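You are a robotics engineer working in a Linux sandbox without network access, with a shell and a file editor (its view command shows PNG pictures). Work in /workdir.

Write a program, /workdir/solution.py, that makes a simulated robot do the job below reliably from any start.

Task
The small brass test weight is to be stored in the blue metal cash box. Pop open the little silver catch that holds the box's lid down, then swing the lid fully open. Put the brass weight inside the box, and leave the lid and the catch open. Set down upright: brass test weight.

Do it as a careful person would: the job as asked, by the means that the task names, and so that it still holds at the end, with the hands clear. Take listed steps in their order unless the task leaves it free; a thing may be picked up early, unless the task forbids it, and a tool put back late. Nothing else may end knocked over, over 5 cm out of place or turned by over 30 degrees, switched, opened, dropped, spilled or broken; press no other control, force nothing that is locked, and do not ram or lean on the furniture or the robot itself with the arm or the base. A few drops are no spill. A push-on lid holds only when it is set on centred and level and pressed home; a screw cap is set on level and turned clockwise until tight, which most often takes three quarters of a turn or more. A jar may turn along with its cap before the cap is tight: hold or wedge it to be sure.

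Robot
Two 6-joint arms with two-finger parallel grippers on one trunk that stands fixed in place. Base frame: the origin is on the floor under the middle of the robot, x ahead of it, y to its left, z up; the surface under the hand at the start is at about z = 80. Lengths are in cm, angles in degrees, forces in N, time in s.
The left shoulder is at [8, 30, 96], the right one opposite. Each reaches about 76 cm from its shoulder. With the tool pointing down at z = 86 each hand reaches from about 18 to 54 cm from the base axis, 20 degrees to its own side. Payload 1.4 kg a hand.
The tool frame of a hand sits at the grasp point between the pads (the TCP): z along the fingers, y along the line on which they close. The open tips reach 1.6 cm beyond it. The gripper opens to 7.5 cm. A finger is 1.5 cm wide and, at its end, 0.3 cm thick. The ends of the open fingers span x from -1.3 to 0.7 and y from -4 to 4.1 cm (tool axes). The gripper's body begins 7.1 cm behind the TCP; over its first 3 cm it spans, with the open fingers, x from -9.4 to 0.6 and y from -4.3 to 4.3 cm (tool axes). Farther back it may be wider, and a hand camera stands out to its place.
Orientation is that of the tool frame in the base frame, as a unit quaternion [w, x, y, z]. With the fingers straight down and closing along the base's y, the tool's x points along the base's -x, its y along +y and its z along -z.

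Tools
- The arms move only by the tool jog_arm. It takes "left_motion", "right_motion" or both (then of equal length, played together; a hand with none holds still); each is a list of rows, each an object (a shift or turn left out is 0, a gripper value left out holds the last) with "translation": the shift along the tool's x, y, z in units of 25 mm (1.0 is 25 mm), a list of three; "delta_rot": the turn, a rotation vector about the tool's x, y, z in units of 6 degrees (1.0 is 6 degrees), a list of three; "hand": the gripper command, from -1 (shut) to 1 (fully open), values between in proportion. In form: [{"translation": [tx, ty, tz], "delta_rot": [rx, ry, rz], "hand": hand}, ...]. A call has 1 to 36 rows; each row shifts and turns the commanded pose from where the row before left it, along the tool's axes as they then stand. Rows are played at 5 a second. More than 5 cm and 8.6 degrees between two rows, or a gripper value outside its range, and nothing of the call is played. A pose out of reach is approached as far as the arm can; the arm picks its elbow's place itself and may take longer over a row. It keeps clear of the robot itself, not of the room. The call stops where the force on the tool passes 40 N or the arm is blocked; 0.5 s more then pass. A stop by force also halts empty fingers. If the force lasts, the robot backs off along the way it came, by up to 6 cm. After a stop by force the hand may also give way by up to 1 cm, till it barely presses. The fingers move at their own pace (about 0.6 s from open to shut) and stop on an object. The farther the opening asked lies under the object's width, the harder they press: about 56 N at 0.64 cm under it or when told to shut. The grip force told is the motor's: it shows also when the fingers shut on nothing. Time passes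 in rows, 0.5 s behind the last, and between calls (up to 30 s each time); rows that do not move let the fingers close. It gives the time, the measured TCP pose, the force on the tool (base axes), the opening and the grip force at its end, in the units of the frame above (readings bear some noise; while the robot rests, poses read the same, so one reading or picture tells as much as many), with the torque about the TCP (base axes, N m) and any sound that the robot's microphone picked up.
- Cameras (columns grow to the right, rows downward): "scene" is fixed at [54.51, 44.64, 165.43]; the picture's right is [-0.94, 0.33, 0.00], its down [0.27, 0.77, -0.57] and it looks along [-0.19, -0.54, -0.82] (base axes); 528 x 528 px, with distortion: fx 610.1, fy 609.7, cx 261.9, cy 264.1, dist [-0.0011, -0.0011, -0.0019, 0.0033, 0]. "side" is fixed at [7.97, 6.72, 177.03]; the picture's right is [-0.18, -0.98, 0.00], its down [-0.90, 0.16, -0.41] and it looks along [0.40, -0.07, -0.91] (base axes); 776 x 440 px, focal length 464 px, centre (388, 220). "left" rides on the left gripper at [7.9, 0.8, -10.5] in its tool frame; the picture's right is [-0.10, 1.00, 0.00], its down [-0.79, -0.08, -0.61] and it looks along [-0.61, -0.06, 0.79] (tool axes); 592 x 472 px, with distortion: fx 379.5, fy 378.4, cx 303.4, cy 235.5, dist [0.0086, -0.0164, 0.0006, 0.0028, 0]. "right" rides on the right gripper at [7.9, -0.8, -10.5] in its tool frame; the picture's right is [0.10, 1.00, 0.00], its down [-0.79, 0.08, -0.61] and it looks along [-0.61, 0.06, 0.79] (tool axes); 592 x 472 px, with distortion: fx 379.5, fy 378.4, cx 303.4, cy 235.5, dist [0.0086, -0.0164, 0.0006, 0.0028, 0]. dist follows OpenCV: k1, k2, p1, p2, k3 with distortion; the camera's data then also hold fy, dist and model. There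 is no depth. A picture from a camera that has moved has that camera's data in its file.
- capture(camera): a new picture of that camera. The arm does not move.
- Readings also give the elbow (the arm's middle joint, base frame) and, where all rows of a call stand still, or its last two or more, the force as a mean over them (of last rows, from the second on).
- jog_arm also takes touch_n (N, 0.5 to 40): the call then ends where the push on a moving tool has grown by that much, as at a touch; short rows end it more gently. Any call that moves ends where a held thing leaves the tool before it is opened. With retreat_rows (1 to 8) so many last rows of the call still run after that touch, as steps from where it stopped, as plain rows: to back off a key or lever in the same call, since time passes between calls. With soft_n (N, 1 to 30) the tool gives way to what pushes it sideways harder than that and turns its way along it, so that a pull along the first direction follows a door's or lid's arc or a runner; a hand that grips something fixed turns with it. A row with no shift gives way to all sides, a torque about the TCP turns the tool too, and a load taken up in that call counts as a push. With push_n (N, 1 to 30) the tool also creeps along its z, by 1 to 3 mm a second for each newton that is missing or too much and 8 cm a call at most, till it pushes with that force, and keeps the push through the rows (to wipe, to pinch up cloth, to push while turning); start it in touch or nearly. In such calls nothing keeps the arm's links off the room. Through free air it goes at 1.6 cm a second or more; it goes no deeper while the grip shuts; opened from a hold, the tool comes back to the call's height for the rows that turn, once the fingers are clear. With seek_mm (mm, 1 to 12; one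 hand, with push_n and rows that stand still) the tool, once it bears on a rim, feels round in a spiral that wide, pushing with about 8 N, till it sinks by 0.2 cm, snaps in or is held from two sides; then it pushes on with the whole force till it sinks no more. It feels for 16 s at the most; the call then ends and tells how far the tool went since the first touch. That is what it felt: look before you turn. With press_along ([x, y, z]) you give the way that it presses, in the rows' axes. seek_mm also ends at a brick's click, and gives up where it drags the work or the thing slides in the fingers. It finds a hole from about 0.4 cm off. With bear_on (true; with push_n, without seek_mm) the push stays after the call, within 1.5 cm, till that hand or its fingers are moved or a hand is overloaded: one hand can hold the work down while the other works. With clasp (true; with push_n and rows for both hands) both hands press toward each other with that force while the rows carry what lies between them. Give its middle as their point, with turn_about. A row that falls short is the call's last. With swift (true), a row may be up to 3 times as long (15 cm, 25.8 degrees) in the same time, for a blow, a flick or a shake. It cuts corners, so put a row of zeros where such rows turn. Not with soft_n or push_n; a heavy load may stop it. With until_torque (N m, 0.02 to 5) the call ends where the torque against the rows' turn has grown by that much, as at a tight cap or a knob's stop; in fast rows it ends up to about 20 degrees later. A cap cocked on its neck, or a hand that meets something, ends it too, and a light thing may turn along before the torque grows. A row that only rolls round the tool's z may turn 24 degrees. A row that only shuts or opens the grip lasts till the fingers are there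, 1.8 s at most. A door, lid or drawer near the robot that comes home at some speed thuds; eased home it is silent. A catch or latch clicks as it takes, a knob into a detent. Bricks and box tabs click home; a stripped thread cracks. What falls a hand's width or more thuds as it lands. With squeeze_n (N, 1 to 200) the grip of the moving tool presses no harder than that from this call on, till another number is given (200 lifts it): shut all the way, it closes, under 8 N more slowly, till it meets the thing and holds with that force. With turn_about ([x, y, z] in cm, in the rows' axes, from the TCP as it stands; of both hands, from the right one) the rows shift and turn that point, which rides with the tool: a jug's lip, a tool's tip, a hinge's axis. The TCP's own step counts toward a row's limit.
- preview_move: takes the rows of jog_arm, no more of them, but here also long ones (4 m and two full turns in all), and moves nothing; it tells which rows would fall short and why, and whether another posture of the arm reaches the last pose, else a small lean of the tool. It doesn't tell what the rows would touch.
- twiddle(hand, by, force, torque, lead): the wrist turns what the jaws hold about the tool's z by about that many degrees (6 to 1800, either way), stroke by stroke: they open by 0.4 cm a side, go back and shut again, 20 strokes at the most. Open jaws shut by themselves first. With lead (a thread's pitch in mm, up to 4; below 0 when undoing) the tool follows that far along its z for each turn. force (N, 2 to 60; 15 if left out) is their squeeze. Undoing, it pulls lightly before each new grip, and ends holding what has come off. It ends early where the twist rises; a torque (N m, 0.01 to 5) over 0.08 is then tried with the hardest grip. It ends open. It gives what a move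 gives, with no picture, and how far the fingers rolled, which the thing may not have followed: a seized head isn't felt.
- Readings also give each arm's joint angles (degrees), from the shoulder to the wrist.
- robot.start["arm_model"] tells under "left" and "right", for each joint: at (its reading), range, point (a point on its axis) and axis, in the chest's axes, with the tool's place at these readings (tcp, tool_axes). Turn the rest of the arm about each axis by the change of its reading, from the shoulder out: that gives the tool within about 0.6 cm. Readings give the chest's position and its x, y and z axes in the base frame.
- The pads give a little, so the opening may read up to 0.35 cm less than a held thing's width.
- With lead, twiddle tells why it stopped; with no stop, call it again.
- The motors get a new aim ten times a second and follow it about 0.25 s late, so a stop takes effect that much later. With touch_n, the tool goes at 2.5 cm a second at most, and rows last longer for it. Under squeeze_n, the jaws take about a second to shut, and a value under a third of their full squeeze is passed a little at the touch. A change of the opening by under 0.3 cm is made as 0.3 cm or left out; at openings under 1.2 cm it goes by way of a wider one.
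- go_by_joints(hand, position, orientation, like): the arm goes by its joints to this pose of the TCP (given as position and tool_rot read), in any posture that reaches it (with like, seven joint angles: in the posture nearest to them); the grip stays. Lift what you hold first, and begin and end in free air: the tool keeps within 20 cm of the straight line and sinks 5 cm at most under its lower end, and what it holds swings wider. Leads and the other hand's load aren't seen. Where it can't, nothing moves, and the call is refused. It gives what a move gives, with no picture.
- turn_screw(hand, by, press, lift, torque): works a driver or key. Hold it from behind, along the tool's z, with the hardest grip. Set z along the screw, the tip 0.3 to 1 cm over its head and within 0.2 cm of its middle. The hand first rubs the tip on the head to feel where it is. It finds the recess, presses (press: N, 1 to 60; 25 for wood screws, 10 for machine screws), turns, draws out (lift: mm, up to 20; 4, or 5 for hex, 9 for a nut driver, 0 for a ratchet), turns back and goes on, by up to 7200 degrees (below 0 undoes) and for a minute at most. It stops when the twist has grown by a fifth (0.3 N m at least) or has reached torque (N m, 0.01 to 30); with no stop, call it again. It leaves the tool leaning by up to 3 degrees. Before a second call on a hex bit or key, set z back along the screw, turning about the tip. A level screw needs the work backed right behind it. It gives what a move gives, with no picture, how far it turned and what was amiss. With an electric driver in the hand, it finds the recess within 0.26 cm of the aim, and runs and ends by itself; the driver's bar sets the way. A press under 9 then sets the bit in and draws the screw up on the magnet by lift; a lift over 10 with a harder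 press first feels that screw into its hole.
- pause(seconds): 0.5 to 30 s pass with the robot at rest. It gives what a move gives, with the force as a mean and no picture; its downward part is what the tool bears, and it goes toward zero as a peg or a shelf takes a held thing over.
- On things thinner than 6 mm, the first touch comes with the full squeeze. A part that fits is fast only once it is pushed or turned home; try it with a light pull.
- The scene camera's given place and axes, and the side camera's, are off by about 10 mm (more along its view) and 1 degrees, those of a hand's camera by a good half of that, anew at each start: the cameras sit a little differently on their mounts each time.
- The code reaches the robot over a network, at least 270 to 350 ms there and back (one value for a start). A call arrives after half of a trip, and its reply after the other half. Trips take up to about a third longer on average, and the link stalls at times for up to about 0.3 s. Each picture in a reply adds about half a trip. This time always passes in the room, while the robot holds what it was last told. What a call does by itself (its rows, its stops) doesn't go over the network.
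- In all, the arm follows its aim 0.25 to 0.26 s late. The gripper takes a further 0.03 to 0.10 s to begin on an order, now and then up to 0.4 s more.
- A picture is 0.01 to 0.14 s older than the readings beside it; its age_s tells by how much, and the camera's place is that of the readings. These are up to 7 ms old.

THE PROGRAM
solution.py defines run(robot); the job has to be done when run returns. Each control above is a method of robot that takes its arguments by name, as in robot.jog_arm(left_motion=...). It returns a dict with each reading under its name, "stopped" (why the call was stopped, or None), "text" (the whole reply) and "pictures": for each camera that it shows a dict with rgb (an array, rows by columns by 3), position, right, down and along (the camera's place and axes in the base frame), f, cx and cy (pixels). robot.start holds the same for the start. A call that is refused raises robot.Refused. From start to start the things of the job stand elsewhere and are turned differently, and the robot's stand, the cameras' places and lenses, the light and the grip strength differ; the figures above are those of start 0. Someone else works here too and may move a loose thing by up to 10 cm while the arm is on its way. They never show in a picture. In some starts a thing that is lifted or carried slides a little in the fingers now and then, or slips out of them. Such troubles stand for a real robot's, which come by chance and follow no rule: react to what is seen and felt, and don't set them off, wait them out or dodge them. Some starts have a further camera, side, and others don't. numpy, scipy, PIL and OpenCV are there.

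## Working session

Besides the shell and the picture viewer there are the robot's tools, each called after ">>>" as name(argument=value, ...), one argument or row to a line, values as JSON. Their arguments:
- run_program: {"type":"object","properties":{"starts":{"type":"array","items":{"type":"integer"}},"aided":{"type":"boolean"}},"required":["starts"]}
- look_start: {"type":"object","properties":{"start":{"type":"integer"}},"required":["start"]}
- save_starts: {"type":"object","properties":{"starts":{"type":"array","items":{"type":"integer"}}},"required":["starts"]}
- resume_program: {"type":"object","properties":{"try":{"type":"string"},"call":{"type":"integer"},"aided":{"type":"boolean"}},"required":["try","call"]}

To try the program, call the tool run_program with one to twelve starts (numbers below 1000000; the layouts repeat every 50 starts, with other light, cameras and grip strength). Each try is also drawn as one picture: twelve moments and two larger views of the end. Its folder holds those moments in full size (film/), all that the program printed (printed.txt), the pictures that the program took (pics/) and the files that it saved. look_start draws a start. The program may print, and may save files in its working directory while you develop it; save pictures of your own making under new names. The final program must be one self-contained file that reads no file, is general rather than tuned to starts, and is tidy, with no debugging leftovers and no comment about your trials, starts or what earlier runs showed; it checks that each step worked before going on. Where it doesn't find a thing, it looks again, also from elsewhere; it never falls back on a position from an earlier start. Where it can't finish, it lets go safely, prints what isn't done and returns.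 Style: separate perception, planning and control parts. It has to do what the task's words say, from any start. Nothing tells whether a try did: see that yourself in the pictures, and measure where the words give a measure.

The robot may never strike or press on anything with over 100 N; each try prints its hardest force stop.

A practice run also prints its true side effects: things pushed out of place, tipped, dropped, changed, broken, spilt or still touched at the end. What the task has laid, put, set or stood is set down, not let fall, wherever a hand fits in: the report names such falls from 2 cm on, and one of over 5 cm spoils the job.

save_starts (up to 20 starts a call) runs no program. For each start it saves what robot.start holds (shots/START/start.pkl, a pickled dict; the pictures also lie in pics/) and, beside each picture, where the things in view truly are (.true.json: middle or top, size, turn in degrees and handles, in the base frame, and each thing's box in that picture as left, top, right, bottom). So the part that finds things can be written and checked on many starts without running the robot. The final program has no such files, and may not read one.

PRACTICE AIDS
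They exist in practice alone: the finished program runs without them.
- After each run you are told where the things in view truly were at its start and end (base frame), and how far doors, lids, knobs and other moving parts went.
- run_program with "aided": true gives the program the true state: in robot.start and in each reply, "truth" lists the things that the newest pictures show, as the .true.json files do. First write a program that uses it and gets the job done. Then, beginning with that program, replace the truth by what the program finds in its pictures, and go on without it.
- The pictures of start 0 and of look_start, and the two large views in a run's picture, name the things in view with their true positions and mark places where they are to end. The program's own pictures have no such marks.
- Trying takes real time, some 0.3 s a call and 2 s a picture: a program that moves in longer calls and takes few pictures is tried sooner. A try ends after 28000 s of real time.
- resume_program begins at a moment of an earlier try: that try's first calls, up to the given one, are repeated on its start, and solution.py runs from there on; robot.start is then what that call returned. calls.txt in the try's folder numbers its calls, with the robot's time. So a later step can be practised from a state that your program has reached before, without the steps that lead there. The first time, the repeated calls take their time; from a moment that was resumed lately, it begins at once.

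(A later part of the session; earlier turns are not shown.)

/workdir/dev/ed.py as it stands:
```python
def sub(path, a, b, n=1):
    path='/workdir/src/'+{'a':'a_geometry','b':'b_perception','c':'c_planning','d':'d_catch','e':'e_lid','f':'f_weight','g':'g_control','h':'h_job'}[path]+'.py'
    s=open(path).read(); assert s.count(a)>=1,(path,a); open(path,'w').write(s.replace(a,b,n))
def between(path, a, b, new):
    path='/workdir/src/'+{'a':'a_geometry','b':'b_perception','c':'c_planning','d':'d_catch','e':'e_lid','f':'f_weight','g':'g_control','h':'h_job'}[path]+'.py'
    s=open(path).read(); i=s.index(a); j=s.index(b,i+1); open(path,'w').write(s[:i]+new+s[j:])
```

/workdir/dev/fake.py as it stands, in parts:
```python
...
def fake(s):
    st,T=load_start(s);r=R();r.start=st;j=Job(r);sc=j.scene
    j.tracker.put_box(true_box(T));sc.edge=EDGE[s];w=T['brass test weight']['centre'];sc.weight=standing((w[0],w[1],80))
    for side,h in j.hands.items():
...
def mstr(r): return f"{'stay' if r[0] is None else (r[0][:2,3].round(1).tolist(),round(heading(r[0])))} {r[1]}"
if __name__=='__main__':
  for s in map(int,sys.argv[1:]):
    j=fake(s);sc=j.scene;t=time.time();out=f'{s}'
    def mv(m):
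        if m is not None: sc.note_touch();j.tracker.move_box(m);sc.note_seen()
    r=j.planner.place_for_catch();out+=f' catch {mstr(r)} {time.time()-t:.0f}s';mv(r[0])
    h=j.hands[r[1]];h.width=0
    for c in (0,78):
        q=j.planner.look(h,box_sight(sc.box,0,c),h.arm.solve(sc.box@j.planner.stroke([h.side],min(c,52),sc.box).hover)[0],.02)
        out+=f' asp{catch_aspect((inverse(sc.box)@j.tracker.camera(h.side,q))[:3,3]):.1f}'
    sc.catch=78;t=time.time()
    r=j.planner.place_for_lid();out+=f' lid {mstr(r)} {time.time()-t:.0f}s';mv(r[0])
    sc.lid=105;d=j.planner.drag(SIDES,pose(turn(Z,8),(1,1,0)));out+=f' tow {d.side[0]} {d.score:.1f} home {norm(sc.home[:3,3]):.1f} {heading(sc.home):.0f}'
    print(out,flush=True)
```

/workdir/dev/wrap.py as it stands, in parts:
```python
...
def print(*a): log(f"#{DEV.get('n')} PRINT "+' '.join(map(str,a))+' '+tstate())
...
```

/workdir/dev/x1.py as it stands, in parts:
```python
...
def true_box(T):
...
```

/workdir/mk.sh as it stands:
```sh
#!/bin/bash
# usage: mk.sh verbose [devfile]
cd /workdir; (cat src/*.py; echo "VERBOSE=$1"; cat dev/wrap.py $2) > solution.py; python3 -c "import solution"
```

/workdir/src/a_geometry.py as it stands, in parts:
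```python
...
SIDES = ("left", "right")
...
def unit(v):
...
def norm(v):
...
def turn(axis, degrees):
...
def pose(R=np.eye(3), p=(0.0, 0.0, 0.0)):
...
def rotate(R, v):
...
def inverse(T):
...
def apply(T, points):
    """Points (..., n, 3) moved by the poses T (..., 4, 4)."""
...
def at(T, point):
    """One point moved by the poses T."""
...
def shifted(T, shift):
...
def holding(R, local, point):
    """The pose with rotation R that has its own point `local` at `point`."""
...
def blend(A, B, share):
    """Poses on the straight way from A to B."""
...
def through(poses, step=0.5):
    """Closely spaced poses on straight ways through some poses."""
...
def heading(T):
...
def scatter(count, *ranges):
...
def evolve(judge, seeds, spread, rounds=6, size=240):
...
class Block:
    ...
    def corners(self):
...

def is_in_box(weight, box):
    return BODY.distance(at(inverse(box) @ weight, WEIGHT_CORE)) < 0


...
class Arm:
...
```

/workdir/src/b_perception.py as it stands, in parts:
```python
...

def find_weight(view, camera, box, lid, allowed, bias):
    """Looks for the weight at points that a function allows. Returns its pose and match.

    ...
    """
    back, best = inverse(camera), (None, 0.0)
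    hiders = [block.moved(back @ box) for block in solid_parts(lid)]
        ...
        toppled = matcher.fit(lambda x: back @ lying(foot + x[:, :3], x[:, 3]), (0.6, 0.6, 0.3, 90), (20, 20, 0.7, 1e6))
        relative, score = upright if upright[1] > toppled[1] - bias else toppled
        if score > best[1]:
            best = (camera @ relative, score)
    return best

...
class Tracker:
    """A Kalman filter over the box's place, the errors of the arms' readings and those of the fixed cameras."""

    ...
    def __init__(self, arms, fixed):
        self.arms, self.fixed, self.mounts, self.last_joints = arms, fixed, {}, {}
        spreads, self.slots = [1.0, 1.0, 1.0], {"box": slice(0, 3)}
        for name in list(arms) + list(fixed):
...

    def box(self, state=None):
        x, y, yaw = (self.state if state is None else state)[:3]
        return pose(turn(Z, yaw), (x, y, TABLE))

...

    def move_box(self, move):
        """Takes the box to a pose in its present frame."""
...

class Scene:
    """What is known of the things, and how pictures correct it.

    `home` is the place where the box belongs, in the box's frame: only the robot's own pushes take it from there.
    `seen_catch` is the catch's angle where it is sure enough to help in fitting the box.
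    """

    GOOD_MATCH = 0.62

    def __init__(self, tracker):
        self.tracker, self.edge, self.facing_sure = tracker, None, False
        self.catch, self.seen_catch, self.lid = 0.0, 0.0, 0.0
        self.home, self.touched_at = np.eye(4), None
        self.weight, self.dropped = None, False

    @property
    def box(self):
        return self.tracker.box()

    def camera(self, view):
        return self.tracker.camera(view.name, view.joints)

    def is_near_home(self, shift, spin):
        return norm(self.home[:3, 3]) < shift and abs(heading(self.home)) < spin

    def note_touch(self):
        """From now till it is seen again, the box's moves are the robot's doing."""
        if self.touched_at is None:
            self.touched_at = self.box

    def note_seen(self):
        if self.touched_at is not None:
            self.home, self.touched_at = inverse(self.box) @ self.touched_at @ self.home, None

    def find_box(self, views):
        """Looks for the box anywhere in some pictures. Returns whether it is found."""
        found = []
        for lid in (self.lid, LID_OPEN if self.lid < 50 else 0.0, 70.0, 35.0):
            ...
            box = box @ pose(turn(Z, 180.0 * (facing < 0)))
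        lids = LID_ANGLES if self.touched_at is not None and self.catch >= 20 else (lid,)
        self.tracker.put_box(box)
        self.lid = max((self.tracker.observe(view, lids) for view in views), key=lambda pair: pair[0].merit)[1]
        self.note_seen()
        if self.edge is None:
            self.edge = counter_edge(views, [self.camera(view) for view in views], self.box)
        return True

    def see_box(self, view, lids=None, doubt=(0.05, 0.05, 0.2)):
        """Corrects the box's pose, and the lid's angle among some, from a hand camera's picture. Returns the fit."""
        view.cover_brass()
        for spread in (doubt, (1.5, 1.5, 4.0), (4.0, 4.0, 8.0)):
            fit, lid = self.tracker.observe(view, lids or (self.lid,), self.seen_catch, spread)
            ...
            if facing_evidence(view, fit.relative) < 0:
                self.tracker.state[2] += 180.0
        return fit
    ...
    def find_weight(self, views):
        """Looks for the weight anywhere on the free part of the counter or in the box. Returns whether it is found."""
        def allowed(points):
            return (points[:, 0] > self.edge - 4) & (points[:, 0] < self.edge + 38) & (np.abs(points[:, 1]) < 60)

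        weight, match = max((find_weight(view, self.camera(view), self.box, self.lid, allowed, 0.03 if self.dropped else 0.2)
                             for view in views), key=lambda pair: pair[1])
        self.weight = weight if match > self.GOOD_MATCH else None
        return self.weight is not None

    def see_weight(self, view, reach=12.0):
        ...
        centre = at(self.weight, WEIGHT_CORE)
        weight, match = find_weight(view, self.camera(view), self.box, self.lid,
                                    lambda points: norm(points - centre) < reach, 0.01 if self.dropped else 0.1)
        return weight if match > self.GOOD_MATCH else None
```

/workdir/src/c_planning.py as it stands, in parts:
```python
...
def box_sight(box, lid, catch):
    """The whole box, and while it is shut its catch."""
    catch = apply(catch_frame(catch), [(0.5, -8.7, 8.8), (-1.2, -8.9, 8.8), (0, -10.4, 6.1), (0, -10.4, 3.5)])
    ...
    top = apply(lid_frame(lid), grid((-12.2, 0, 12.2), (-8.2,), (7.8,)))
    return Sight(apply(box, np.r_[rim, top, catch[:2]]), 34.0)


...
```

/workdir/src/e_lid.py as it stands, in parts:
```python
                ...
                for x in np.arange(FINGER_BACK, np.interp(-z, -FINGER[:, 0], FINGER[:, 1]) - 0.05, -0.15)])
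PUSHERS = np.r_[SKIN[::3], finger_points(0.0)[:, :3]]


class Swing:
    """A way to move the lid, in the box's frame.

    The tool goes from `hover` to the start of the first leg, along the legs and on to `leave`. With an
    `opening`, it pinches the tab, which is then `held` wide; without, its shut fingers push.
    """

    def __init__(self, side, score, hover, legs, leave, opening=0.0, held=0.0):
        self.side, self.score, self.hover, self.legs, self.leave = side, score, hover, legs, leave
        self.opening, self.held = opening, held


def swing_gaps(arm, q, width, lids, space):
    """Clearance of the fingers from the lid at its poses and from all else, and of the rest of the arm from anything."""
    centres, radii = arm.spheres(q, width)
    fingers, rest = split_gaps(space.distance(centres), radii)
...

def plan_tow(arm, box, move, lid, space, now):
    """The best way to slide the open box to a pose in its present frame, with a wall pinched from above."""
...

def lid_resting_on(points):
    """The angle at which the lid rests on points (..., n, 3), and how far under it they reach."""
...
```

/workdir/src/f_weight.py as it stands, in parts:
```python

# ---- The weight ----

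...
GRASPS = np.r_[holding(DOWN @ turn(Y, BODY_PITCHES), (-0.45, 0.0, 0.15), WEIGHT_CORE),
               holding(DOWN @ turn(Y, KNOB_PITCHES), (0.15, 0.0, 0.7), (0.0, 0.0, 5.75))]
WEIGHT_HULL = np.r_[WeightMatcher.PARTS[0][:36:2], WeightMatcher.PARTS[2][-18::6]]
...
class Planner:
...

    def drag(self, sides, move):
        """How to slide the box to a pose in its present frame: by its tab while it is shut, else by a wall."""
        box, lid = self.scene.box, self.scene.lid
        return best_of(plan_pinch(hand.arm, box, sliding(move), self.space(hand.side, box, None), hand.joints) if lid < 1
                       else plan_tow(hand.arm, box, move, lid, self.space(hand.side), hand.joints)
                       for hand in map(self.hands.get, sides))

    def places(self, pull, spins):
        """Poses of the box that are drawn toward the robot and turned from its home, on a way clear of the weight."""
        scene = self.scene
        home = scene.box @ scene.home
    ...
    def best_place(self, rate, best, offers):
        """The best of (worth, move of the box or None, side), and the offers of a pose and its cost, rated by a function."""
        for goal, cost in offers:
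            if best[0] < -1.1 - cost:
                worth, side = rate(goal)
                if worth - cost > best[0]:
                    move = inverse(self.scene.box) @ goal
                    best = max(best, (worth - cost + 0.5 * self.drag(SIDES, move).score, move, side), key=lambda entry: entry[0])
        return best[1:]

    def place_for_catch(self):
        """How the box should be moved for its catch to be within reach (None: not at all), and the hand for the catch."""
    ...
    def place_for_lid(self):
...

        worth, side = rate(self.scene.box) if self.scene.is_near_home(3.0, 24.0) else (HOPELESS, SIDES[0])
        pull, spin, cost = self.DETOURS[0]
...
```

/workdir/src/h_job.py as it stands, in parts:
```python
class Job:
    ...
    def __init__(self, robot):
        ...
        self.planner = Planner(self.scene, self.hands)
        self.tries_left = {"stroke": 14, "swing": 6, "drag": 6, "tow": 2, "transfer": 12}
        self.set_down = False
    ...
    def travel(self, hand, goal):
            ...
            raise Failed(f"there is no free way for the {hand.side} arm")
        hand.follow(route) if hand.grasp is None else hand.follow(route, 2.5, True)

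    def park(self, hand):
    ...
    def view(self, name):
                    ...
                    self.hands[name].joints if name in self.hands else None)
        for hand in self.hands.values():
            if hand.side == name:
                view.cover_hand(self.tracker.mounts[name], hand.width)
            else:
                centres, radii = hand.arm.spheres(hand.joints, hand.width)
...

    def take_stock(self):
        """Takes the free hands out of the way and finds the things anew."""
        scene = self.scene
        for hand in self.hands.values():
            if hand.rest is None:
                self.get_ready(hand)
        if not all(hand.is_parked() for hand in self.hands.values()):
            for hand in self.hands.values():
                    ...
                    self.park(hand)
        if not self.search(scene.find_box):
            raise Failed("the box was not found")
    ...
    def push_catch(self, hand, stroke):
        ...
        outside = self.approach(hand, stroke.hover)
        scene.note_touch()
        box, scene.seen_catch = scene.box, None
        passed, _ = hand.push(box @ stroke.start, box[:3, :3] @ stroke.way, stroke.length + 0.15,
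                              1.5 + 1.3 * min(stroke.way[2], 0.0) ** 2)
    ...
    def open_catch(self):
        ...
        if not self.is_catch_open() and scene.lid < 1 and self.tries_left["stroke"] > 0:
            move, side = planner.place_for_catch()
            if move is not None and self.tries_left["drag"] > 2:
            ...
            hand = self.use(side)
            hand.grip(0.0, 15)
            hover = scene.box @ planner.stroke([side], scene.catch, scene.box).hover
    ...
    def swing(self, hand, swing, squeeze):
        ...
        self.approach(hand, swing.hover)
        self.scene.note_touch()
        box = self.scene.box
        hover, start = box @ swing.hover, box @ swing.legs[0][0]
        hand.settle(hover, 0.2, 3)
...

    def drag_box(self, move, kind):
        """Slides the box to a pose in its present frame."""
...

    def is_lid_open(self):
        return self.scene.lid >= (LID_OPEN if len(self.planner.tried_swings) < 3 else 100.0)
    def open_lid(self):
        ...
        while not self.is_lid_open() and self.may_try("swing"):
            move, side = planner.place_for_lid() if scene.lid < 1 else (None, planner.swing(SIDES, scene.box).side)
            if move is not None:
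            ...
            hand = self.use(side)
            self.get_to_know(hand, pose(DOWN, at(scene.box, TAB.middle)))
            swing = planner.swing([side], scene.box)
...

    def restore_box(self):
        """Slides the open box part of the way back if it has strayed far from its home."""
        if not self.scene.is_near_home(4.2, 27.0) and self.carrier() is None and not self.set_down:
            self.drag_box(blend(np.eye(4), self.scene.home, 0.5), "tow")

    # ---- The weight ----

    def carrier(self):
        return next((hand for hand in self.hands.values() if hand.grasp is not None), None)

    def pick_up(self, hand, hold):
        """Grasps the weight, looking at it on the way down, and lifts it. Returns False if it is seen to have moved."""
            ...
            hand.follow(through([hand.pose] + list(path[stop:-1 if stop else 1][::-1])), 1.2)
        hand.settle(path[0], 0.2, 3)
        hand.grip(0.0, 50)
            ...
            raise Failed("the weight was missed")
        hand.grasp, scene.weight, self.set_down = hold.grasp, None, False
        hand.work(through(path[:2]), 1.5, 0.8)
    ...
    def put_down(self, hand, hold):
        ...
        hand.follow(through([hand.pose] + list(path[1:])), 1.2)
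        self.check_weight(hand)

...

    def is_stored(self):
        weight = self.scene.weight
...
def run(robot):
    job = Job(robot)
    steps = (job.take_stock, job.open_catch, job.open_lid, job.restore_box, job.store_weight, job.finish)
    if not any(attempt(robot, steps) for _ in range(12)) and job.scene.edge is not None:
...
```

```bash
cd /workdir; cp -r src src_014; cd dev; cat > e4.py <<'E'
from ed import *
# ---- home in the tracker
sub('b','''"""A Kalman filter over the box's place, the errors of the arms' readings and those of the fixed cameras."""''',
 '''"""A Kalman filter over the box's place, the place where it belongs, and the errors of arms and fixed cameras."""''')
sub('b','''spreads, self.slots = [1.0, 1.0, 1.0], {"box": slice(0, 3)}''','''spreads, self.slots = [1.0] * 6, {"box": slice(0, 3), "home": slice(3, 6)}''')
sub('b','''    def box(self, state=None):
        x, y, yaw = (self.state if state is None else state)[:3]
''','''    def box(self, state=None, slot="box"):
        x, y, yaw = (self.state if state is None else state)[self.slots[slot]]
''')
sub('b','''    def move_box(self, move):''','''    def mark_home(self):
        self.state[3:6] = self.state[:3]
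        self.covariance[3:6, :] = self.covariance[:3, :]
        self.covariance[:, 3:6] = self.covariance[:, :3]

    def move_box(self, move):''')
between('b','''class Scene:''','''    def find_box(self, views):''','''class Scene:
    """What is known of the things, and how pictures correct it.

    `seen_catch` is the catch's angle where it is sure enough to help in fitting the box.
    `touched` tells that the robot has been at the box since it was last seen.
    """

    GOOD_MATCH = 0.62

    def __init__(self, tracker):
        self.tracker, self.edge, self.facing_sure, self.touched = tracker, None, False, False
        self.catch, self.seen_catch, self.lid = 0.0, 0.0, 0.0
        self.weight, self.dropped = None, False

    @property
    def box(self):
        return self.tracker.box()

    @property
    def home(self):
        """The place where the box belongs, in the box's frame."""
        return inverse(self.box) @ self.tracker.box(slot="home")

    def camera(self, view):
        return self.tracker.camera(view.name, view.joints)

    def is_near_home(self, shift, spin):
        return norm(self.home[:3, 3]) < shift and abs(heading(self.home)) < spin

    def note_seen(self, home):
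        """Where someone else has moved the box since `home` held, it belongs at its new place."""
        if not self.touched and norm((self.home - home)[:3, 3]) > 3.5:
            moved = self.box @ home
            self.tracker.state[3:6] = moved[0, 3], moved[1, 3], heading(moved)
        self.touched = False

''')
sub('b','''        lids = LID_ANGLES if self.touched_at is not None and self.catch >= 20 else (lid,)
''','''        lids, home = LID_ANGLES if self.touched and self.catch >= 20 else (lid,), self.home
''')
sub('b','''        self.note_seen()
        if self.edge is None:
            self.edge = counter_edge(views, [self.camera(view) for view in views], self.box)
''','''        self.note_seen(home)
        if self.edge is None:
            self.tracker.mark_home()
            self.edge = counter_edge(views, [self.camera(view) for view in views], self.box)
''')
sub('b','''        view.cover_brass()
        for spread''','''        home = self.home
        view.cover_brass()
        for spread''')
sub('b','''                self.note_seen()
''','''                self.note_seen(home)
''')
sub('b','''self.tracker.state[2] += 180.0''','''self.tracker.state[[2, 5]] += 180.0''')
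sub('h','''        scene.note_touch()
        box, scene.seen_catch = scene.box, None
''','''        box, scene.touched, scene.seen_catch = scene.box, True, None
''')
sub('h','''        self.scene.note_touch()
        box = self.scene.box
''','''        box, self.scene.touched = self.scene.box, True
''')

# ---- weight verdicts
between('b','''def find_weight(view, camera''','''    back, best = inverse(camera)''','''def find_weight(view, camera, box, lid, allowed, bias, axis=Z):
    """Looks for the weight at points that a function allows. Returns its pose and match.

    It is taken to stand unless lying matches better by `bias`, or it is seen to lie along its former axis.
    """
''')
sub('b','''        relative, score = upright if upright[1] > toppled[1] - bias else toppled
        if score > best[1]:
''','''        as_before = (camera @ toppled[0])[:3, 2] @ axis > 0.9
        relative, score = upright if upright[1] > toppled[1] - (-0.04 if as_before else bias) else toppled
        pixels = view.project(np.concatenate(WeightMatcher.PARTS), relative)
        if score > best[1] and ((pixels > 0) & (pixels < view.size)).all(-1).mean() > 0.6:
''')
sub('b','''allowed, 0.03 if self.dropped else 0.2)''','''allowed, 0.05 if self.dropped else 0.2)''')
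sub('b','''        weight, match = find_weight(view, self.camera(view), self.box, self.lid,
                                    lambda points: norm(points - centre) < reach, 0.01 if self.dropped else 0.1)''',
'''        weight, match = find_weight(view, self.camera(view), self.box, self.lid, lambda points: norm(points - centre) < reach,
                                    0.05 if self.dropped else 0.1, self.weight[:3, 2])''')
sub('f','(0.0, 0.0, 5.75))]','(0.0, 0.0, 5.55))]')
between('h','''    def pick_up(self''','''        hand.settle(path[0], 0.2, 3)''','''    def spot_weight(self, hand, tolerance):
        """Finds the weight anew, from a better place if it does not show about as expected from where the hand is."""
        scene = self.scene
        seen = scene.see_weight(self.view(hand.side))
        if seen is None or not is_like(seen, scene.weight, tolerance):
            self.look_at(hand, weight_sight(scene.weight if seen is None else seen), hand.joints, 0.004)
            seen = scene.see_weight(self.view(hand.side), 25.0)
        if seen is None:
            raise Failed("the weight is not where it was")
        scene.weight = seen

    def pick_up(self, hand, hold):
        """Grasps the weight, looking at it on the way down, and lifts it. Returns False if it is seen to have moved."""
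        scene = self.scene
        hand.grip(FULL_WIDTH)
        self.travel(hand, hand.arm.solve(hold.path[-1])[0])
        above = hand.joints
        self.spot_weight(hand, 3.0)
        if not is_like(scene.weight, hold.rest, 3.0):
            return False
        path = rest_change(hold.rest, scene.weight) @ hold.path
        if norm(hand.joints - above) > 1.0:
            self.travel(hand, above)
        hand.follow(through([hand.pose] + list(path[-2:0:-1])), 1.2)
        seen, expected = scene.see_weight(self.view(hand.side)), scene.weight
        if seen is not None:
            scene.weight, path = seen, rest_change(hold.rest, seen) @ hold.path
            if not is_like(seen, expected, 3.0):
                return False
        hand.follow(through([hand.pose, path[0]]), 1.2)
''')
sub('h','hand.grasp, scene.weight, self.set_down = hold.grasp, None, False','hand.grasp, scene.weight, scene.dropped, self.set_down = hold.grasp, None, False, False')
between('h','''        self.check_weight(hand)''','''    def is_stored''','''        self.spot_weight(hand, 1.5)

''')
sub('a','''def is_in_box(''','''def is_like(weight, other, distance):
    """Whether two poses of the weight have about the same axis, and are within a distance."""
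    return weight[:3, 2] @ other[:3, 2] > 0.9 and norm(at(weight - other, WEIGHT_CORE)) < distance


def is_in_box(''')
sub('c','''    return Sight(apply(box, np.r_[rim, top, catch[:2]]), 34.0)
''','''    return Sight(apply(box, np.r_[rim, top, catch[:2]]), 34.0, lambda eyes: 2.0 * np.minimum(
        norm(np.cross(unit(apply(inverse(box), eyes) - top[1]), lid_frame(lid)[:3, 2])), 0.75))


def weight_sight(weight):
    """The weight from as steeply above as may be: from aslant it looks alike whether it stands or lies."""
    return Sight(apply(weight, WEIGHT.corners()), 24.0, lambda eyes: 3.0 * unit(eyes - weight[:3, 3])[:, 2])
''')
sub('c','''"""The whole box, and while it is shut its catch."""''','''"""The whole box, from where the angle of its catch shows while it is shut, and else that of its lid."""''')

# ---- pushes
sub('e','''    `opening`, it pinches the tab, which is then `held` wide; without, its shut fingers push.
    """

    def __init__(self, side, score, hover, legs, leave, opening=0.0, held=0.0):
        self.side, self.score, self.hover, self.legs, self.leave = side, score, hover, legs, leave
        self.opening, self.held = opening, held
''','''    `opening`, it pinches the tab, which is then `held` wide; without, its shut fingers push.
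    """

    def __init__(self, side, score, hover, legs, leave, opening=0.0, held=0.0):
        self.side, self.score, self.hover, self.legs, self.leave = side, score, hover, legs, leave
        self.opening, self.held = opening, held

    def slide(self):
        """The box's new pose, where it goes along with the tool."""
        return self.legs[-1][-1] @ inverse(self.legs[0][0])
''')
sub('e','"""A way to move the lid, in the box\'s frame.','"""A way to move the lid or the whole box, in the box\'s frame.')
between('e','''def plan_tow(''','''def lid_resting_on''','''def wall_pushes(inside_too):
    """Spots on the box's walls, the directions into the walls there, and the directions in which a finger can push."""
    rows = []
    for half, facing in itertools.product((BODY.half, INSIDE.half)[:1 + inside_too], range(0, 360, 90)):
        R, outer = turn(Z, facing), half is BODY.half
        depth, length = np.abs(half @ R)[:2]
        for share, skew in itertools.product(np.linspace(-1, 1, 7), (-20.0, 0.0, 20.0)):
            into = R[:, 0] * (-1 if outer else 1)
            spot = R @ (depth, share * (length - (1.3 if outer else 2.5)), 5.0)
            rows.append((spot, into, rotate(turn(Z, skew), into)))
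    return np.moveaxis(np.array(rows), 1, 0)


def plan_nudge(arm, box, move, lid, catch, space, now):
    """The push of the shut fingers on a wall that best slides the box toward a pose in its present frame."""
    spots, normals, forces = wall_pushes(lid > 80)
    twists = np.c_[forces[:, :2], np.cross(spots, forces)[:, 2] / FOOT_RADIUS]
    wanted = np.r_[move[:2, 3], FOOT_RADIUS * math.radians(heading(move))]
    lengths = np.clip(twists @ wanted / norm(twists) ** 2, 0.0, LONGEST_NUDGE)
    left = (norm(wanted - lengths[:, None] * twists) / max(norm(wanted), 0.1)) ** 2
    spins = np.degrees(lengths * twists[:, 2] / FOOT_RADIUS)
    moves = pose(turn(Z, spins), rotate(turn(Z, spins / 2), lengths[:, None] * forces))
    fittings = Space(box_fittings(lid, catch) + box_blocks(lid)[1:])

    def pushes(numbers):
        push, R = numbers[:, 3].astype(int), box[:3, :3].T @ attitude(numbers)
        fingers = (PUSHERS - TIP) @ np.swapaxes(R, -1, -2) + spots[push, None]
        ahead = (((fingers - spots[push, None]) * normals[push, None]).sum(-1) * (fingers[..., 2] < LID.high[2] + 0.3)).max(-1)
        start = holding(R, TIP, spots[push] - ahead[:, None] * normals[push])
        hover = shifted(start, -2.5 * normals[push])
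        return np.stack([hover, start, moves[push] @ start, moves[push] @ hover], 1), push, ahead

    def judge(numbers):
        path, push, ahead = pushes(numbers)
        q, room = arm.solve(box @ path)

        def score(chosen):
            fingers, rest = space.gaps(arm, q[chosen, :2], 0.0)
            beside = fittings.distance(apply(path[chosen, 1], PUSHERS), False).min(-1)
            return (2 * reward(room[chosen].min(-1) - 1.5, 8.0) + 2 * reward(rest.min(-1) - 0.7, 1.8)
                    + reward(np.minimum(fingers[:, 0], beside) - 0.4, 0.8) - np.maximum(ahead[chosen] - 0.8, 0)
                    - 3.0 * left[push[chosen]] - 0.001 * norm(q[chosen, 0] - now))
        return reachable_first(room.min(-1) - 1.5, score, 700)

    useful = np.flatnonzero(left < 0.75)
    if not len(useful):
        return None
    seeds = np.c_[scatter(4000, (-85, 85), (-95, 50), (-180, 180)), np.resize(useful, 4000)]
    numbers, score = evolve(judge, seeds, np.array([10, 10, 20, 0]), size=120)
    path = pushes(numbers[None])[0][0]
    return Swing(arm.side, score, path[0], [through(path[1:3])], path[3])


''')
sub('e','''PUSHERS = np.r_[SKIN[::3], finger_points(0.0)[:, :3]]
''','''PUSHERS = np.r_[SKIN[::3], finger_points(0.0)[:, :3]]
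FOOT_RADIUS = norm(BODY.half[:2])
LONGEST_NUDGE = 2.6
''')
between('f','''    def drag(self''','''    def places(self''','''    def drag(self, sides, move):
        """How to slide the box toward a pose in its present frame: by its tab while it is shut, or by a push; or None."""
        scene, found = self.scene, []
        for hand in map(self.hands.get, sides):
            found.append(plan_nudge(hand.arm, scene.box, move, scene.lid, scene.catch, self.space(hand.side), hand.joints))
            if scene.lid < 1:
                found.append(plan_pinch(hand.arm, scene.box, sliding(move), self.space(hand.side, scene.box, None), hand.joints))
        return best_of(drag for drag in filter(None, found) if drag.score > -12)

''')
between('f','''        for goal, cost in offers:''','''    def place_for_catch''','''        for goal, cost in offers:
            drag = self.drag(SIDES, inverse(self.scene.box) @ goal) if best[0] < -1.1 - cost else None
            if drag:
                worth, side = rate(self.scene.box @ drag.slide())
                best = max(best, (worth - cost + 0.5 * drag.score, drag.slide(), side), key=lambda entry: entry[0])
        return best[1:]

''')
sub('f','self.scene.is_near_home(3.0, 24.0)','self.scene.is_near_home(3.2, 25.0)')
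sub('h','''"swing": 6, "drag": 6, "tow": 2,''','''"swing": 6, "drag": 10,''')
between('h','''            move, side = planner.place_for_catch()''','''            hand.grip(0.0, 15)''','''            hand = self.use(self.place_box(planner.place_for_catch, 6))
            side = hand.side
''')
between('h','''    def drag_box(''','''    def is_lid_open''','''    def drag_box(self, move):
        """Slides the box toward a pose in its present frame, and measures where it gets to. Returns whether it was tried."""
        scene, drag = self.scene, self.planner.drag(SIDES, move)
        if drag is None or not self.may_try("drag"):
            return False
        hand = self.use(drag.side)
        self.get_to_know(hand, scene.box @ drag.hover)
        drag = self.planner.drag([hand.side], move) or drag
        self.swing(hand, drag, 45)
        self.tracker.move_box(drag.slide())
        self.survey_box(hand, hand.joints, doubt=(1.2, 1.2, 5.0))
        self.take_stock()
        return True

    def place_box(self, choose, reserve):
        """Slides the box till a function is content with its place, but leaves some drags for later. Returns its choice of side."""
        while True:
            move, side = choose()
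            if move is None or self.tries_left["drag"] <= reserve or not self.drag_box(move):
                return side

''')
between('h','''            move, side = planner.place_for_lid()''','''            self.get_to_know(hand, pose(DOWN''','''            side = self.place_box(planner.place_for_lid, 3) if scene.lid < 1 else planner.swing(SIDES, scene.box).side
            hand = self.use(side)
''')
between('h','''    def restore_box(''','''    # ---- The weight''','''    def restore_box(self):
        """Slides the open box part of the way back if it has strayed far from its home."""
        if self.carrier() is None and not self.set_down:
            self.take_stock()
            while not self.scene.is_near_home(4.0, 26.0) and self.drag_box(blend(np.eye(4), self.scene.home, 0.45)):
                pass

''')
between('h','''        if not all(hand.is_parked() for hand in self.hands.values()):''','''        if not self.search(scene.find_box)''','''        for hand in self.hands.values():
            if hand.grasp is None:
                self.park(hand)
''')
sub('h','''    def take_stock(self):
        """Takes the free hands out of the way and finds the things anew."""
        scene = self.scene
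        for hand in self.hands.values():
            if hand.rest is None:
                self.get_ready(hand)
''','''    def get_clear(self):
        """Gets the hands ready at the outset, and after a failure frees them and sees where the box is."""
        for hand in self.hands.values():
            if hand.rest is None:
                self.get_ready(hand)
        if not all(hand.is_parked() for hand in self.hands.values()):
            for hand in self.hands.values():
                self.back_off(hand)
            self.scene.find_box(self.fixed_views())

    def take_stock(self):
        """Takes the free hands out of the way and finds the things anew."""
        scene = self.scene
''')
sub('h','steps = (job.take_stock,','steps = (job.get_clear, job.take_stock,')
sub('h','''        hand.follow(route) if hand.grasp is None else hand.follow(route, 2.5, True)
''','''        carrying = hand.grasp is not None
        hand.follow(route, 2.5 if carrying else 3.5, carrying)
''')
E
python3 e4.py
python3 - <<'E'
s=open('fake.py').read()
s=s.replace("j.tracker.put_box(true_box(T));","j.tracker.put_box(true_box(T));j.tracker.mark_home();")
s=s[:s.index("if __name__")]+'''if __name__=='__main__':
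  for s in map(int,sys.argv[1:]):
    j=fake(s);sc=j.scene;P=j.planner;t=time.time();out=f'{s}'
    for name,f in (('catch',P.place_for_catch),('lid',P.place_for_lid)):
        for k in range(4):
            t=time.time();r=f();out+=f' | {name} {mstr(r)} {time.time()-t:.0f}s'
            if r[0] is None: break
            d=P.drag(SIDES,r[0]);out+=f' {d.side[0]}w{d.held} {d.score:.1f}';j.tracker.move_box(d.slide())
        sc.catch=78
    out+=f' home {norm(sc.home[:3,3]):.1f} {heading(sc.home):.0f} restore'
    sc.lid=105
    for m in ((2,0,0),(-2,0,0),(0,2,0),(0,-2,0),(0,0,12),(0,0,-12)):
        d=P.drag(SIDES,pose(turn(Z,m[2]),sc.box[:3,:3].T@(m[0],m[1],0)));out+=f' {d.side[0]}{d.score:.1f}' if d else ' none'
    print(out,flush=True)
'''
open('fake.py','w').write(s)
E
(python3 fake.py 36 10 12 19 > /tmp/f1 & python3 fake.py 33 25 22 29 > /tmp/f2; wait); cat /tmp/f1 /tmp/f2
```

```text
36 | catch stay right 5s | lid ([-0.7, 2.5], -9) right 13s rw0.0 -0.1 | lid stay right 16s home 2.6 9 restore r-0.6 r-0.9 r-0.7 r-0.6 r-1.8 r-1.8
10 | catch ([-1.3, 3.8], -45) right 42s rw5.0 -1.4 | catch stay right 4s | lid ([1.8, -0.9], 25) right 12s rw0.8 -0.5 | lid stay right 3s home 2.0 20 restore r-0.2 r-1.8 r-0.1 r-0.1 r-1.8 r-1.8
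12 | catch ([-1.1, 1.6], -20) right 36s lw5.0 -1.2 | catch stay right 6s | lid stay right 4s home 1.9 20 restore r-0.2 r-1.2 r-0.1 r-0.1 r-1.8 r-1.8
19 | catch ([0.6, 1.9], 20) left 22s lw0.8 -0.1 | catch stay left 7s | lid stay left 5s home 2.0 -20 restore r-0.2 r-1.0 r-0.2 l-0.2 l-1.8 r-1.8
33 | catch ([-1.4, 3.8], 45) left 52s lw0.8 -0.2 | catch stay left 7s | lid ([-1.0, -2.0], -45) left 14s rw5.0 -0.1 | lid stay left 3s home 1.5 0 restore l-0.2 l-4.0 r-0.1 l-0.1 r-1.8 r-1.8
25 | catch ([-1.0, 1.7], -20) right 19s rw5.0 -0.5 | catch stay right 4s | lid stay right 18s home 1.9 20 restore r-0.3 r-1.3 r-0.2 r-0.3 r-1.8 r-1.8
22 | catch ([1.5, 1.4], 20) left 23s lw0.8 -0.1 | catch stay left 7s | lid stay right 4s home 2.0 -20 restore r-0.1 r-0.5 r-0.2 l-0.3 l-1.8 r-1.8
29 | catch ([-0.1, 4.2], 45) left 48s rw5.0 -0.1 | catch stay left 7s | lid ([-1.4, -1.6], -25) left 15s rw5.0 -0.1 | lid stay left 5s home 2.2 -20 restore r-0.6 r-1.0 r-0.5 l-0.4 r-1.8 l-1.8
```

```bash
cd /workdir/dev; cat > e5.py <<'E'
from ed import *
sub('b','''        self.weight = weight if match > self.GOOD_MATCH else None
        return''','''        if match > self.GOOD_MATCH:
            self.weight = weight
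        return''')
sub('b','''in the box. Returns whether it is found."""
        def allowed''','''in the box. Returns whether its place is known."""
        def allowed''')
sub('h','''        if seen is None:
            raise Failed("the weight is not where it was")
        scene.weight = seen
''','''        scene.weight = seen
        if seen is None:
            raise Failed("the weight is not where it was")
''')
E
python3 e5.py; cd ..; ./mk.sh 2
```

```text
(no output)
```

>>> run_program(
  starts=[36,10,33,25,22,29,24,31],
  aided=true,
)

```text
start 36: the program ran to its end; ended at 680 s after 348 calls; force stops 0; side effects: none; picture: runs/016_start36/film.png
truly, at the start (base frame, cm): float box catch middle [69.3, -6.6, 85.5], turned to 0.0 degrees (shut 0.0, open 80.0); float box lid middle [62.7, -0.8, 87.9], turned to -0.0 degrees (shut 0.0, open 105.0); brass test weight middle [53.8, 34.0, 83.0], turned -145.0 degrees; float box middle [62.4, -0.8, 83.7], turned 52.0 degrees; print key middle [76.5, 38.0, 85.8], slid to -0.0 (shut 0.0, open 0.4); scale power switch middle [78.8, 30.8, 85.8], turned to -9.0 degrees (shut 9.0, open -9.0); onion key middle [76.5, 44.4, 85.8], slid to -0.0 (shut 0.0, open 0.4); label printer middle [79.6, 22.1, 83.6], turned -90.0 degrees; lime key middle [76.5, 49.0, 85.8], slid to -0.0 (shut 0.0, open 0.4); tare key middle [80.9, 39.0, 85.8], slid to -0.0 (shut 0.0, open 0.4); chilli key middle [80.9, 44.4, 85.8], slid to -0.0 (shut 0.0, open 0.4); avocado key middle [76.5, 53.6, 85.8], slid to -0.0 (shut 0.0, open 0.4)
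truly, at the end (base frame, cm): float box catch middle [66.2, -6.7, 84.7], turned to 80.0 degrees (shut 0.0, open 80.0); float box lid middle [53.8, 8.0, 95.8], turned to 105.0 degrees (shut 0.0, open 105.0); brass test weight middle [56.5, -3.9, 83.3], turned 48.0 degrees; float box top [60.6, 0.4, 80.3], turned 43.0 degrees
truly, parts that move: float box catch turns from 0 (shut) to 80 (open) degrees: 0 at the start, 0 to 80 on the way, 80 at the end; float box lid turns from 0 (shut) to 105 (open) degrees: -0 at the start, -0 to 105 on the way, 105 at the end; print key slides from 0 (shut) to 4 (open) mm: -0 at the start, -0 to -0 on the way, -0 at the end; scale power switch turns from 9 (shut) to -9 (open) degrees: -9 at the start, -9 to -9 on the way, -9 at the end; onion key slides from 0 (shut) to 4 (open) mm: -0 at the start, -0 to -0 on the way, -0 at the end; lime key slides from 0 (shut) to 4 (open) mm: -0 at the start, -0 to -0 on the way, -0 at the end; tare key slides from 0 (shut) to 4 (open) mm: -0 at the start, -0 to -0 on the way, -0 at the end; chilli key slides from 0 (shut) to 4 (open) mm: -0 at the start, -0 to -0 on the way, -0 at the end

start 10: the program ran to its end; ended at 661 s after 305 calls; force stops 0; side effects: none; picture: runs/016_start10/film.png
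truly, at the start (base frame, cm): float box catch middle [67.5, -19.5, 85.5], turned to 0.0 degrees (shut 0.0, open 80.0); float box lid middle [58.9, -17.9, 87.9], turned to -0.0 degrees (shut 0.0, open 105.0); brass test weight middle [43.7, 28.1, 83.0], turned 168.0 degrees; float box middle [58.6, -18.1, 83.7], turned 83.0 degrees; print key middle [71.5, 38.0, 85.8], slid to -0.0 (shut 0.0, open 0.4); scale power switch middle [73.8, 30.8, 85.8], turned to -9.0 degrees (shut 9.0, open -9.0); onion key middle [71.5, 44.4, 85.8], slid to -0.0 (shut 0.0, open 0.4); label printer middle [74.6, 22.1, 83.6], turned -90.0 degrees; lime key middle [71.5, 49.0, 85.8], slid to -0.0 (shut 0.0, open 0.4); tare key middle [75.9, 39.0, 85.8], slid to -0.0 (shut 0.0, open 0.4); chilli key middle [75.9, 44.4, 85.8], slid to -0.0 (shut 0.0, open 0.4); avocado key middle [71.5, 53.6, 85.8], slid to -0.0 (shut 0.0, open 0.4); label roll lid middle [79.5, 22.1, 87.6], turned to -0.0 degrees (shut 0.0, open 105.0); cucumber key middle [75.9, 49.0, 85.8], slid to -0.0 (shut 0.0, open 0.4)
truly, at the end (base frame, cm): float box catch middle [64.9, -20.1, 84.7], turned to 80.0 degrees (shut 0.0, open 80.0); float box lid middle [46.0, -16.7, 95.8], turned to 105.0 degrees (shut 0.0, open 105.0); brass test weight middle [55.3, -17.6, 83.3], turned -114.0 degrees; float box top [56.0, -18.3, 80.3], turned 83.0 degrees; float box middle [56.0, -18.3, 83.7], turned 83.0 degrees
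truly, parts that move: float box catch turns from 0 (shut) to 80 (open) degrees: 0 at the start, 0 to 80 on the way, 80 at the end; float box lid turns from 0 (shut) to 105 (open) degrees: -0 at the start, -0 to 105 on the way, 105 at the end; print key slides from 0 (shut) to 4 (open) mm: -0 at the start, -0 to -0 on the way, -0 at the end; scale power switch turns from 9 (shut) to -9 (open) degrees: -9 at the start, -9 to -9 on the way, -9 at the end; onion key slides from 0 (shut) to 4 (open) mm: -0 at the start, -0 to -0 on the way, -0 at the end; lime key slides from 0 (shut) to 4 (open) mm: -0 at the start, -0 to -0 on the way, -0 at the end; tare key slides from 0 (shut) to 4 (open) mm: -0 at the start, -0 to -0 on the way, -0 at the end; chilli key slides from 0 (shut) to 4 (open) mm: -0 at the start, -0 to -0 on the way, -0 at the end

start 33: the program ran to its end; ended at 494 s after 221 calls; force stops 0; side effects: none; picture: runs/016_start33/film.png
truly, at the start (base frame, cm): float box catch middle [65.8, -6.7, 85.5], turned to 0.0 degrees (shut 0.0, open 80.0); float box lid middle [57.0, -6.9, 87.9], turned to -0.0 degrees (shut 0.0, open 105.0); brass test weight middle [63.6, 26.2, 83.0], turned -21.0 degrees; float box middle [56.8, -7.1, 83.7], turned 94.0 degrees; print key middle [81.5, 38.0, 85.8], slid to -0.0 (shut 0.0, open 0.4); scale power switch middle [83.8, 30.8, 85.8], turned to -9.0 degrees (shut 9.0, open -9.0)
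truly, at the end (base frame, cm): float box catch middle [63.9, -4.6, 84.7], turned to 78.3 degrees (shut 0.0, open 80.0); float box lid middle [46.2, -12.0, 95.8], turned to 105.0 degrees (shut 0.0, open 105.0); brass test weight middle [53.6, -4.2, 83.3], turned -45.0 degrees; float box top [55.4, -7.8, 80.3], turned 115.0 degrees
truly, parts that move: float box catch turns from 0 (shut) to 80 (open) degrees: 0 at the start, 0 to 80 on the way, 78.3 at the end; float box lid turns from 0 (shut) to 105 (open) degrees: -0 at the start, -0 to 105 on the way, 105 at the end; print key slides from 0 (shut) to 4 (open) mm: -0 at the start, -0 to -0 on the way, -0 at the end; scale power switch turns from 9 (shut) to -9 (open) degrees: -9 at the start, -9 to -9 on the way, -9 at the end; label roll lid turns from 0 (shut) to 105 (open) degrees: -0 at the start, -0 to -0 on the way, -0 at the end; dial scale needle turns from -45 (shut) to 390 (open) degrees: 0.2 at the start, 0.2 to 0.2 on the way, 0.2 at the end; tare key slides from 0 (shut) to 4 (open) mm: -0 at the start, -0 to -0 on the way, -0 at the end; chilli key slides from 0 (shut) to 4 (open) mm: -0 at the start, -0 to -0 on the way, -0 at the end

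start 25: the program ran to its end; ended at 437 s after 208 calls; force stops 0; side effects: none; picture: runs/016_start25/film.png
truly, at the start (base frame, cm): float box catch middle [66.2, -18.5, 85.5], turned to 0.0 degrees (shut 0.0, open 80.0); float box lid middle [57.8, -16.0, 87.9], turned to -0.0 degrees (shut 0.0, open 105.0); brass test weight middle [43.6, 22.1, 83.0], turned 93.0 degrees; float box middle [57.5, -16.1, 83.7], turned 76.0 degrees; print key middle [71.5, 28.0, 85.8], slid to -0.0 (shut 0.0, open 0.4); onion key middle [71.5, 34.4, 85.8], slid to -0.0 (shut 0.0, open 0.4); lime key middle [71.5, 39.0, 85.8], slid to -0.0 (shut 0.0, open 0.4); avocado key middle [71.5, 43.6, 85.8], slid to -0.0 (shut 0.0, open 0.4); scale power switch middle [73.8, 20.8, 85.8], turned to -9.0 degrees (shut 9.0, open -9.0); tare key middle [75.9, 29.0, 85.8], slid to -0.0 (shut 0.0, open 0.4); chilli key middle [75.9, 34.4, 85.8], slid to -0.0 (shut 0.0, open 0.4); cucumber key middle [75.9, 39.0, 85.8], slid to -0.0 (shut 0.0, open 0.4); tomato key middle [75.9, 43.6, 85.8], slid to -0.0 (shut 0.0, open 0.4); label printer middle [74.6, 12.1, 83.6], turned -90.0 degrees; label roll lid middle [79.5, 12.1, 87.6], turned to -0.0 degrees (shut 0.0, open 105.0)
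truly, at the end (base frame, cm): float box catch middle [61.9, -21.6, 84.7], turned to 80.0 degrees (shut 0.0, open 80.0); float box lid middle [45.2, -12.1, 95.8], turned to 105.0 degrees (shut 0.0, open 105.0); brass test weight middle [52.8, -19.4, 83.3], turned -68.0 degrees; float box top [54.2, -16.9, 80.3], turned 63.0 degrees; float box middle [54.2, -16.9, 83.7], turned 63.0 degrees
truly, parts that move: float box catch turns from 0 (shut) to 80 (open) degrees: 0 at the start, 0 to 80 on the way, 80 at the end; float box lid turns from 0 (shut) to 105 (open) degrees: -0 at the start, -0 to 105 on the way, 105 at the end; print key slides from 0 (shut) to 4 (open) mm: -0 at the start, -0 to -0 on the way, -0 at the end; onion key slides from 0 (shut) to 4 (open) mm: -0 at the start, -0 to -0 on the way, -0 at the end; lime key slides from 0 (shut) to 4 (open) mm: -0 at the start, -0 to -0 on the way, -0 at the end; avocado key slides from 0 (shut) to 4 (open) mm: -0 at the start, -0 to -0 on the way, -0 at the end; scale power switch turns from 9 (shut) to -9 (open) degrees: -9 at the start, -9 to -9 on the way, -9 at the end; tare key slides from 0 (shut) to 4 (open) mm: -0 at the start, -0 to -0 on the way, -0 at the end

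start 22: the program ran to its end; ended at 409 s after 195 calls; force stops 0; side effects: none; picture: runs/016_start22/film.png
truly, at the start (base frame, cm): float box catch middle [68.3, -2.6, 85.5], turned to 0.0 degrees (shut 0.0, open 80.0); float box lid middle [64.2, -10.4, 87.9], turned to -0.0 degrees (shut 0.0, open 105.0); brass test weight middle [48.8, 16.2, 83.0], turned -151.0 degrees; float box middle [64.3, -10.7, 83.7], turned 155.0 degrees; scale power switch middle [78.8, 30.8, 85.8], turned to -9.0 degrees (shut 9.0, open -9.0); label printer middle [79.6, 22.1, 83.6], turned -90.0 degrees
truly, at the end (base frame, cm): float box catch middle [64.9, -3.0, 84.7], turned to 80.0 degrees (shut 0.0, open 80.0); float box lid middle [61.4, -21.8, 95.8], turned to 105.0 degrees (shut 0.0, open 105.0); brass test weight middle [58.4, -11.7, 83.3], turned 140.0 degrees; float box top [62.9, -11.8, 80.3], turned 172.0 degrees
truly, parts that move: float box catch turns from 0 (shut) to 80 (open) degrees: 0 at the start, 0 to 80 on the way, 80 at the end; float box lid turns from 0 (shut) to 105 (open) degrees: -0 at the start, -0 to 105 on the way, 105 at the end; scale power switch turns from 9 (shut) to -9 (open) degrees: -9 at the start, -9 to -9 on the way, -9 at the end; print key slides from 0 (shut) to 4 (open) mm: -0 at the start, -0 to -0 on the way, -0 at the end; label roll lid turns from 0 (shut) to 105 (open) degrees: -0 at the start, -0 to -0 on the way, -0 at the end; dial scale needle turns from -45 (shut) to 390 (open) degrees: 0.2 at the start, 0.2 to 0.2 on the way, 0.2 at the end; tare key slides from 0 (shut) to 4 (open) mm: -0 at the start, -0 to -0 on the way, -0 at the end; dial scale plate slides from -2 (shut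) to 21 (open) mm: 0 at the start, 0 to 0 on the way, 0 at the end

start 29: the program ran to its end; ended at 537 s after 238 calls; force stops 0; side effects: none; picture: runs/016_start29/film.png
truly, at the start (base frame, cm): float box catch middle [66.8, -9.6, 85.5], turned to 0.0 degrees (shut 0.0, open 80.0); float box lid middle [58.5, -12.1, 87.9], turned to -0.0 degrees (shut 0.0, open 105.0); brass test weight middle [51.1, 10.4, 83.0], turned 101.0 degrees; float box middle [58.3, -12.4, 83.7], turned 110.0 degrees; print key middle [71.5, 33.0, 85.8], slid to -0.0 (shut 0.0, open 0.4); onion key middle [71.5, 39.4, 85.8], slid to -0.0 (shut 0.0, open 0.4); scale power switch middle [73.8, 25.8, 85.8], turned to -9.0 degrees (shut 9.0, open -9.0); lime key middle [71.5, 44.0, 85.8], slid to -0.0 (shut 0.0, open 0.4); tare key middle [75.9, 34.0, 85.8], slid to -0.0 (shut 0.0, open 0.4); avocado key middle [71.5, 48.6, 85.8], slid to -0.0 (shut 0.0, open 0.4); label printer middle [74.6, 17.1, 83.6], turned -90.0 degrees; chilli key middle [75.9, 39.4, 85.8], slid to -0.0 (shut 0.0, open 0.4); cucumber key middle [75.9, 44.0, 85.8], slid to -0.0 (shut 0.0, open 0.4); tomato key middle [75.9, 48.6, 85.8], slid to -0.0 (shut 0.0, open 0.4); label roll lid middle [79.5, 17.1, 87.6], turned to -0.0 degrees (shut 0.0, open 105.0)
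truly, at the end (base frame, cm): float box catch middle [65.1, -14.1, 84.7], turned to 80.0 degrees (shut 0.0, open 80.0); float box lid middle [45.9, -14.4, 95.8], turned to 105.0 degrees (shut 0.0, open 105.0); brass test weight middle [56.3, -14.7, 83.3], turned -7.0 degrees; float box top [56.1, -13.9, 80.3], turned 94.0 degrees; float box middle [56.1, -13.9, 83.7], turned 94.0 degrees
truly, parts that move: float box catch turns from 0 (shut) to 80 (open) degrees: 0 at the start, 0 to 80 on the way, 80 at the end; float box lid turns from 0 (shut) to 105 (open) degrees: -0 at the start, -0 to 105 on the way, 105 at the end; print key slides from 0 (shut) to 4 (open) mm: -0 at the start, -0 to -0 on the way, -0 at the end; onion key slides from 0 (shut) to 4 (open) mm: -0 at the start, -0 to -0 on the way, -0 at the end; scale power switch turns from 9 (shut) to -9 (open) degrees: -9 at the start, -9 to -9 on the way, -9 at the end; lime key slides from 0 (shut) to 4 (open) mm: -0 at the start, -0 to -0 on the way, -0 at the end; tare key slides from 0 (shut) to 4 (open) mm: -0 at the start, -0 to -0 on the way, -0 at the end; avocado key slides from 0 (shut) to 4 (open) mm: -0 at the start, -0 to -0 on the way, -0 at the end

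start 24: the program ran to its end; ended at 438 s after 191 calls; force stops 0; side effects: test weight was dropped, not set down; brass test weight was let fall 10 cm into its place; picture: runs/016_start24/film.png
truly, at the start (base frame, cm): float box catch middle [64.3, -3.3, 85.5], turned to 0.0 degrees (shut 0.0, open 80.0); float box lid middle [60.5, -11.2, 87.9], turned to -0.0 degrees (shut 0.0, open 105.0); brass test weight middle [72.9, 4.8, 83.0], turned 150.0 degrees; float box middle [60.6, -11.5, 83.7], turned 157.0 degrees
truly, at the end (base frame, cm): float box catch middle [64.5, -3.6, 84.7], turned to 79.3 degrees (shut 0.0, open 80.0); float box lid middle [56.7, -19.8, 96.0], turned to 96.4 degrees (shut 0.0, open 105.0); brass test weight middle [54.6, -10.7, 83.3], turned -178.0 degrees; float box top [60.3, -11.6, 80.3], turned 157.0 degrees
truly, parts that move: float box catch turns from 0 (shut) to 80 (open) degrees: 0 at the start, 0 to 80 on the way, 79.3 at the end; float box lid turns from 0 (shut) to 105 (open) degrees: -0 at the start, -0 to 105 on the way, 96.4 at the end; label roll lid turns from 0 (shut) to 105 (open) degrees: -0 at the start, -0 to -0 on the way, -0 at the end; dial scale needle turns from -45 (shut) to 390 (open) degrees: 0.2 at the start, 0.2 to 0.2 on the way, 0.2 at the end

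start 31: the program ran to its end; ended at 413 s after 222 calls; force stops 0; side effects: none; picture: runs/016_start31/film.png
truly, at the start (base frame, cm): float box catch middle [61.8, -14.6, 85.5], turned to 0.0 degrees (shut 0.0, open 80.0); float box lid middle [53.7, -11.3, 87.9], turned to -0.0 degrees (shut 0.0, open 105.0); brass test weight middle [49.0, 27.1, 83.0], turned 51.0 degrees; float box middle [53.4, -11.4, 83.7], turned 71.0 degrees; print key middle [76.5, 33.0, 85.8], slid to -0.0 (shut 0.0, open 0.4); onion key middle [76.5, 39.4, 85.8], slid to -0.0 (shut 0.0, open 0.4); scale power switch middle [78.8, 25.8, 85.8], turned to -9.0 degrees (shut 9.0, open -9.0); lime key middle [76.5, 44.0, 85.8], slid to -0.0 (shut 0.0, open 0.4); avocado key middle [76.5, 48.6, 85.8], slid to -0.0 (shut 0.0, open 0.4); tare key middle [80.9, 34.0, 85.8], slid to -0.0 (shut 0.0, open 0.4); label printer middle [79.6, 17.1, 83.6], turned -90.0 degrees; chilli key middle [80.9, 39.4, 85.8], slid to -0.0 (shut 0.0, open 0.4)
truly, at the end (base frame, cm): float box catch middle [60.8, -14.5, 84.7], turned to 80.0 degrees (shut 0.0, open 80.0); float box lid middle [42.9, -7.6, 95.8], turned to 105.0 degrees (shut 0.0, open 105.0); brass test weight middle [55.5, -4.3, 83.3], turned 47.0 degrees; float box top [52.5, -11.0, 80.3], turned 72.0 degrees; float box middle [52.5, -11.0, 83.7], turned 72.0 degrees
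truly, parts that move: float box catch turns from 0 (shut) to 80 (open) degrees: 0 at the start, 0 to 80 on the way, 80 at the end; float box lid turns from 0 (shut) to 105 (open) degrees: -0 at the start, -0 to 105 on the way, 105 at the end; print key slides from 0 (shut) to 4 (open) mm: -0 at the start, -0 to -0 on the way, -0 at the end; onion key slides from 0 (shut) to 4 (open) mm: -0 at the start, -0 to -0 on the way, -0 at the end; scale power switch turns from 9 (shut) to -9 (open) degrees: -9 at the start, -9 to -9 on the way, -9 at the end; lime key slides from 0 (shut) to 4 (open) mm: -0 at the start, -0 to -0 on the way, -0 at the end; avocado key slides from 0 (shut) to 4 (open) mm: -0 at the start, -0 to -0 on the way, -0 at the end; tare key slides from 0 (shut) to 4 (open) mm: -0 at the start, -0 to -0 on the way, -0 at the end
```

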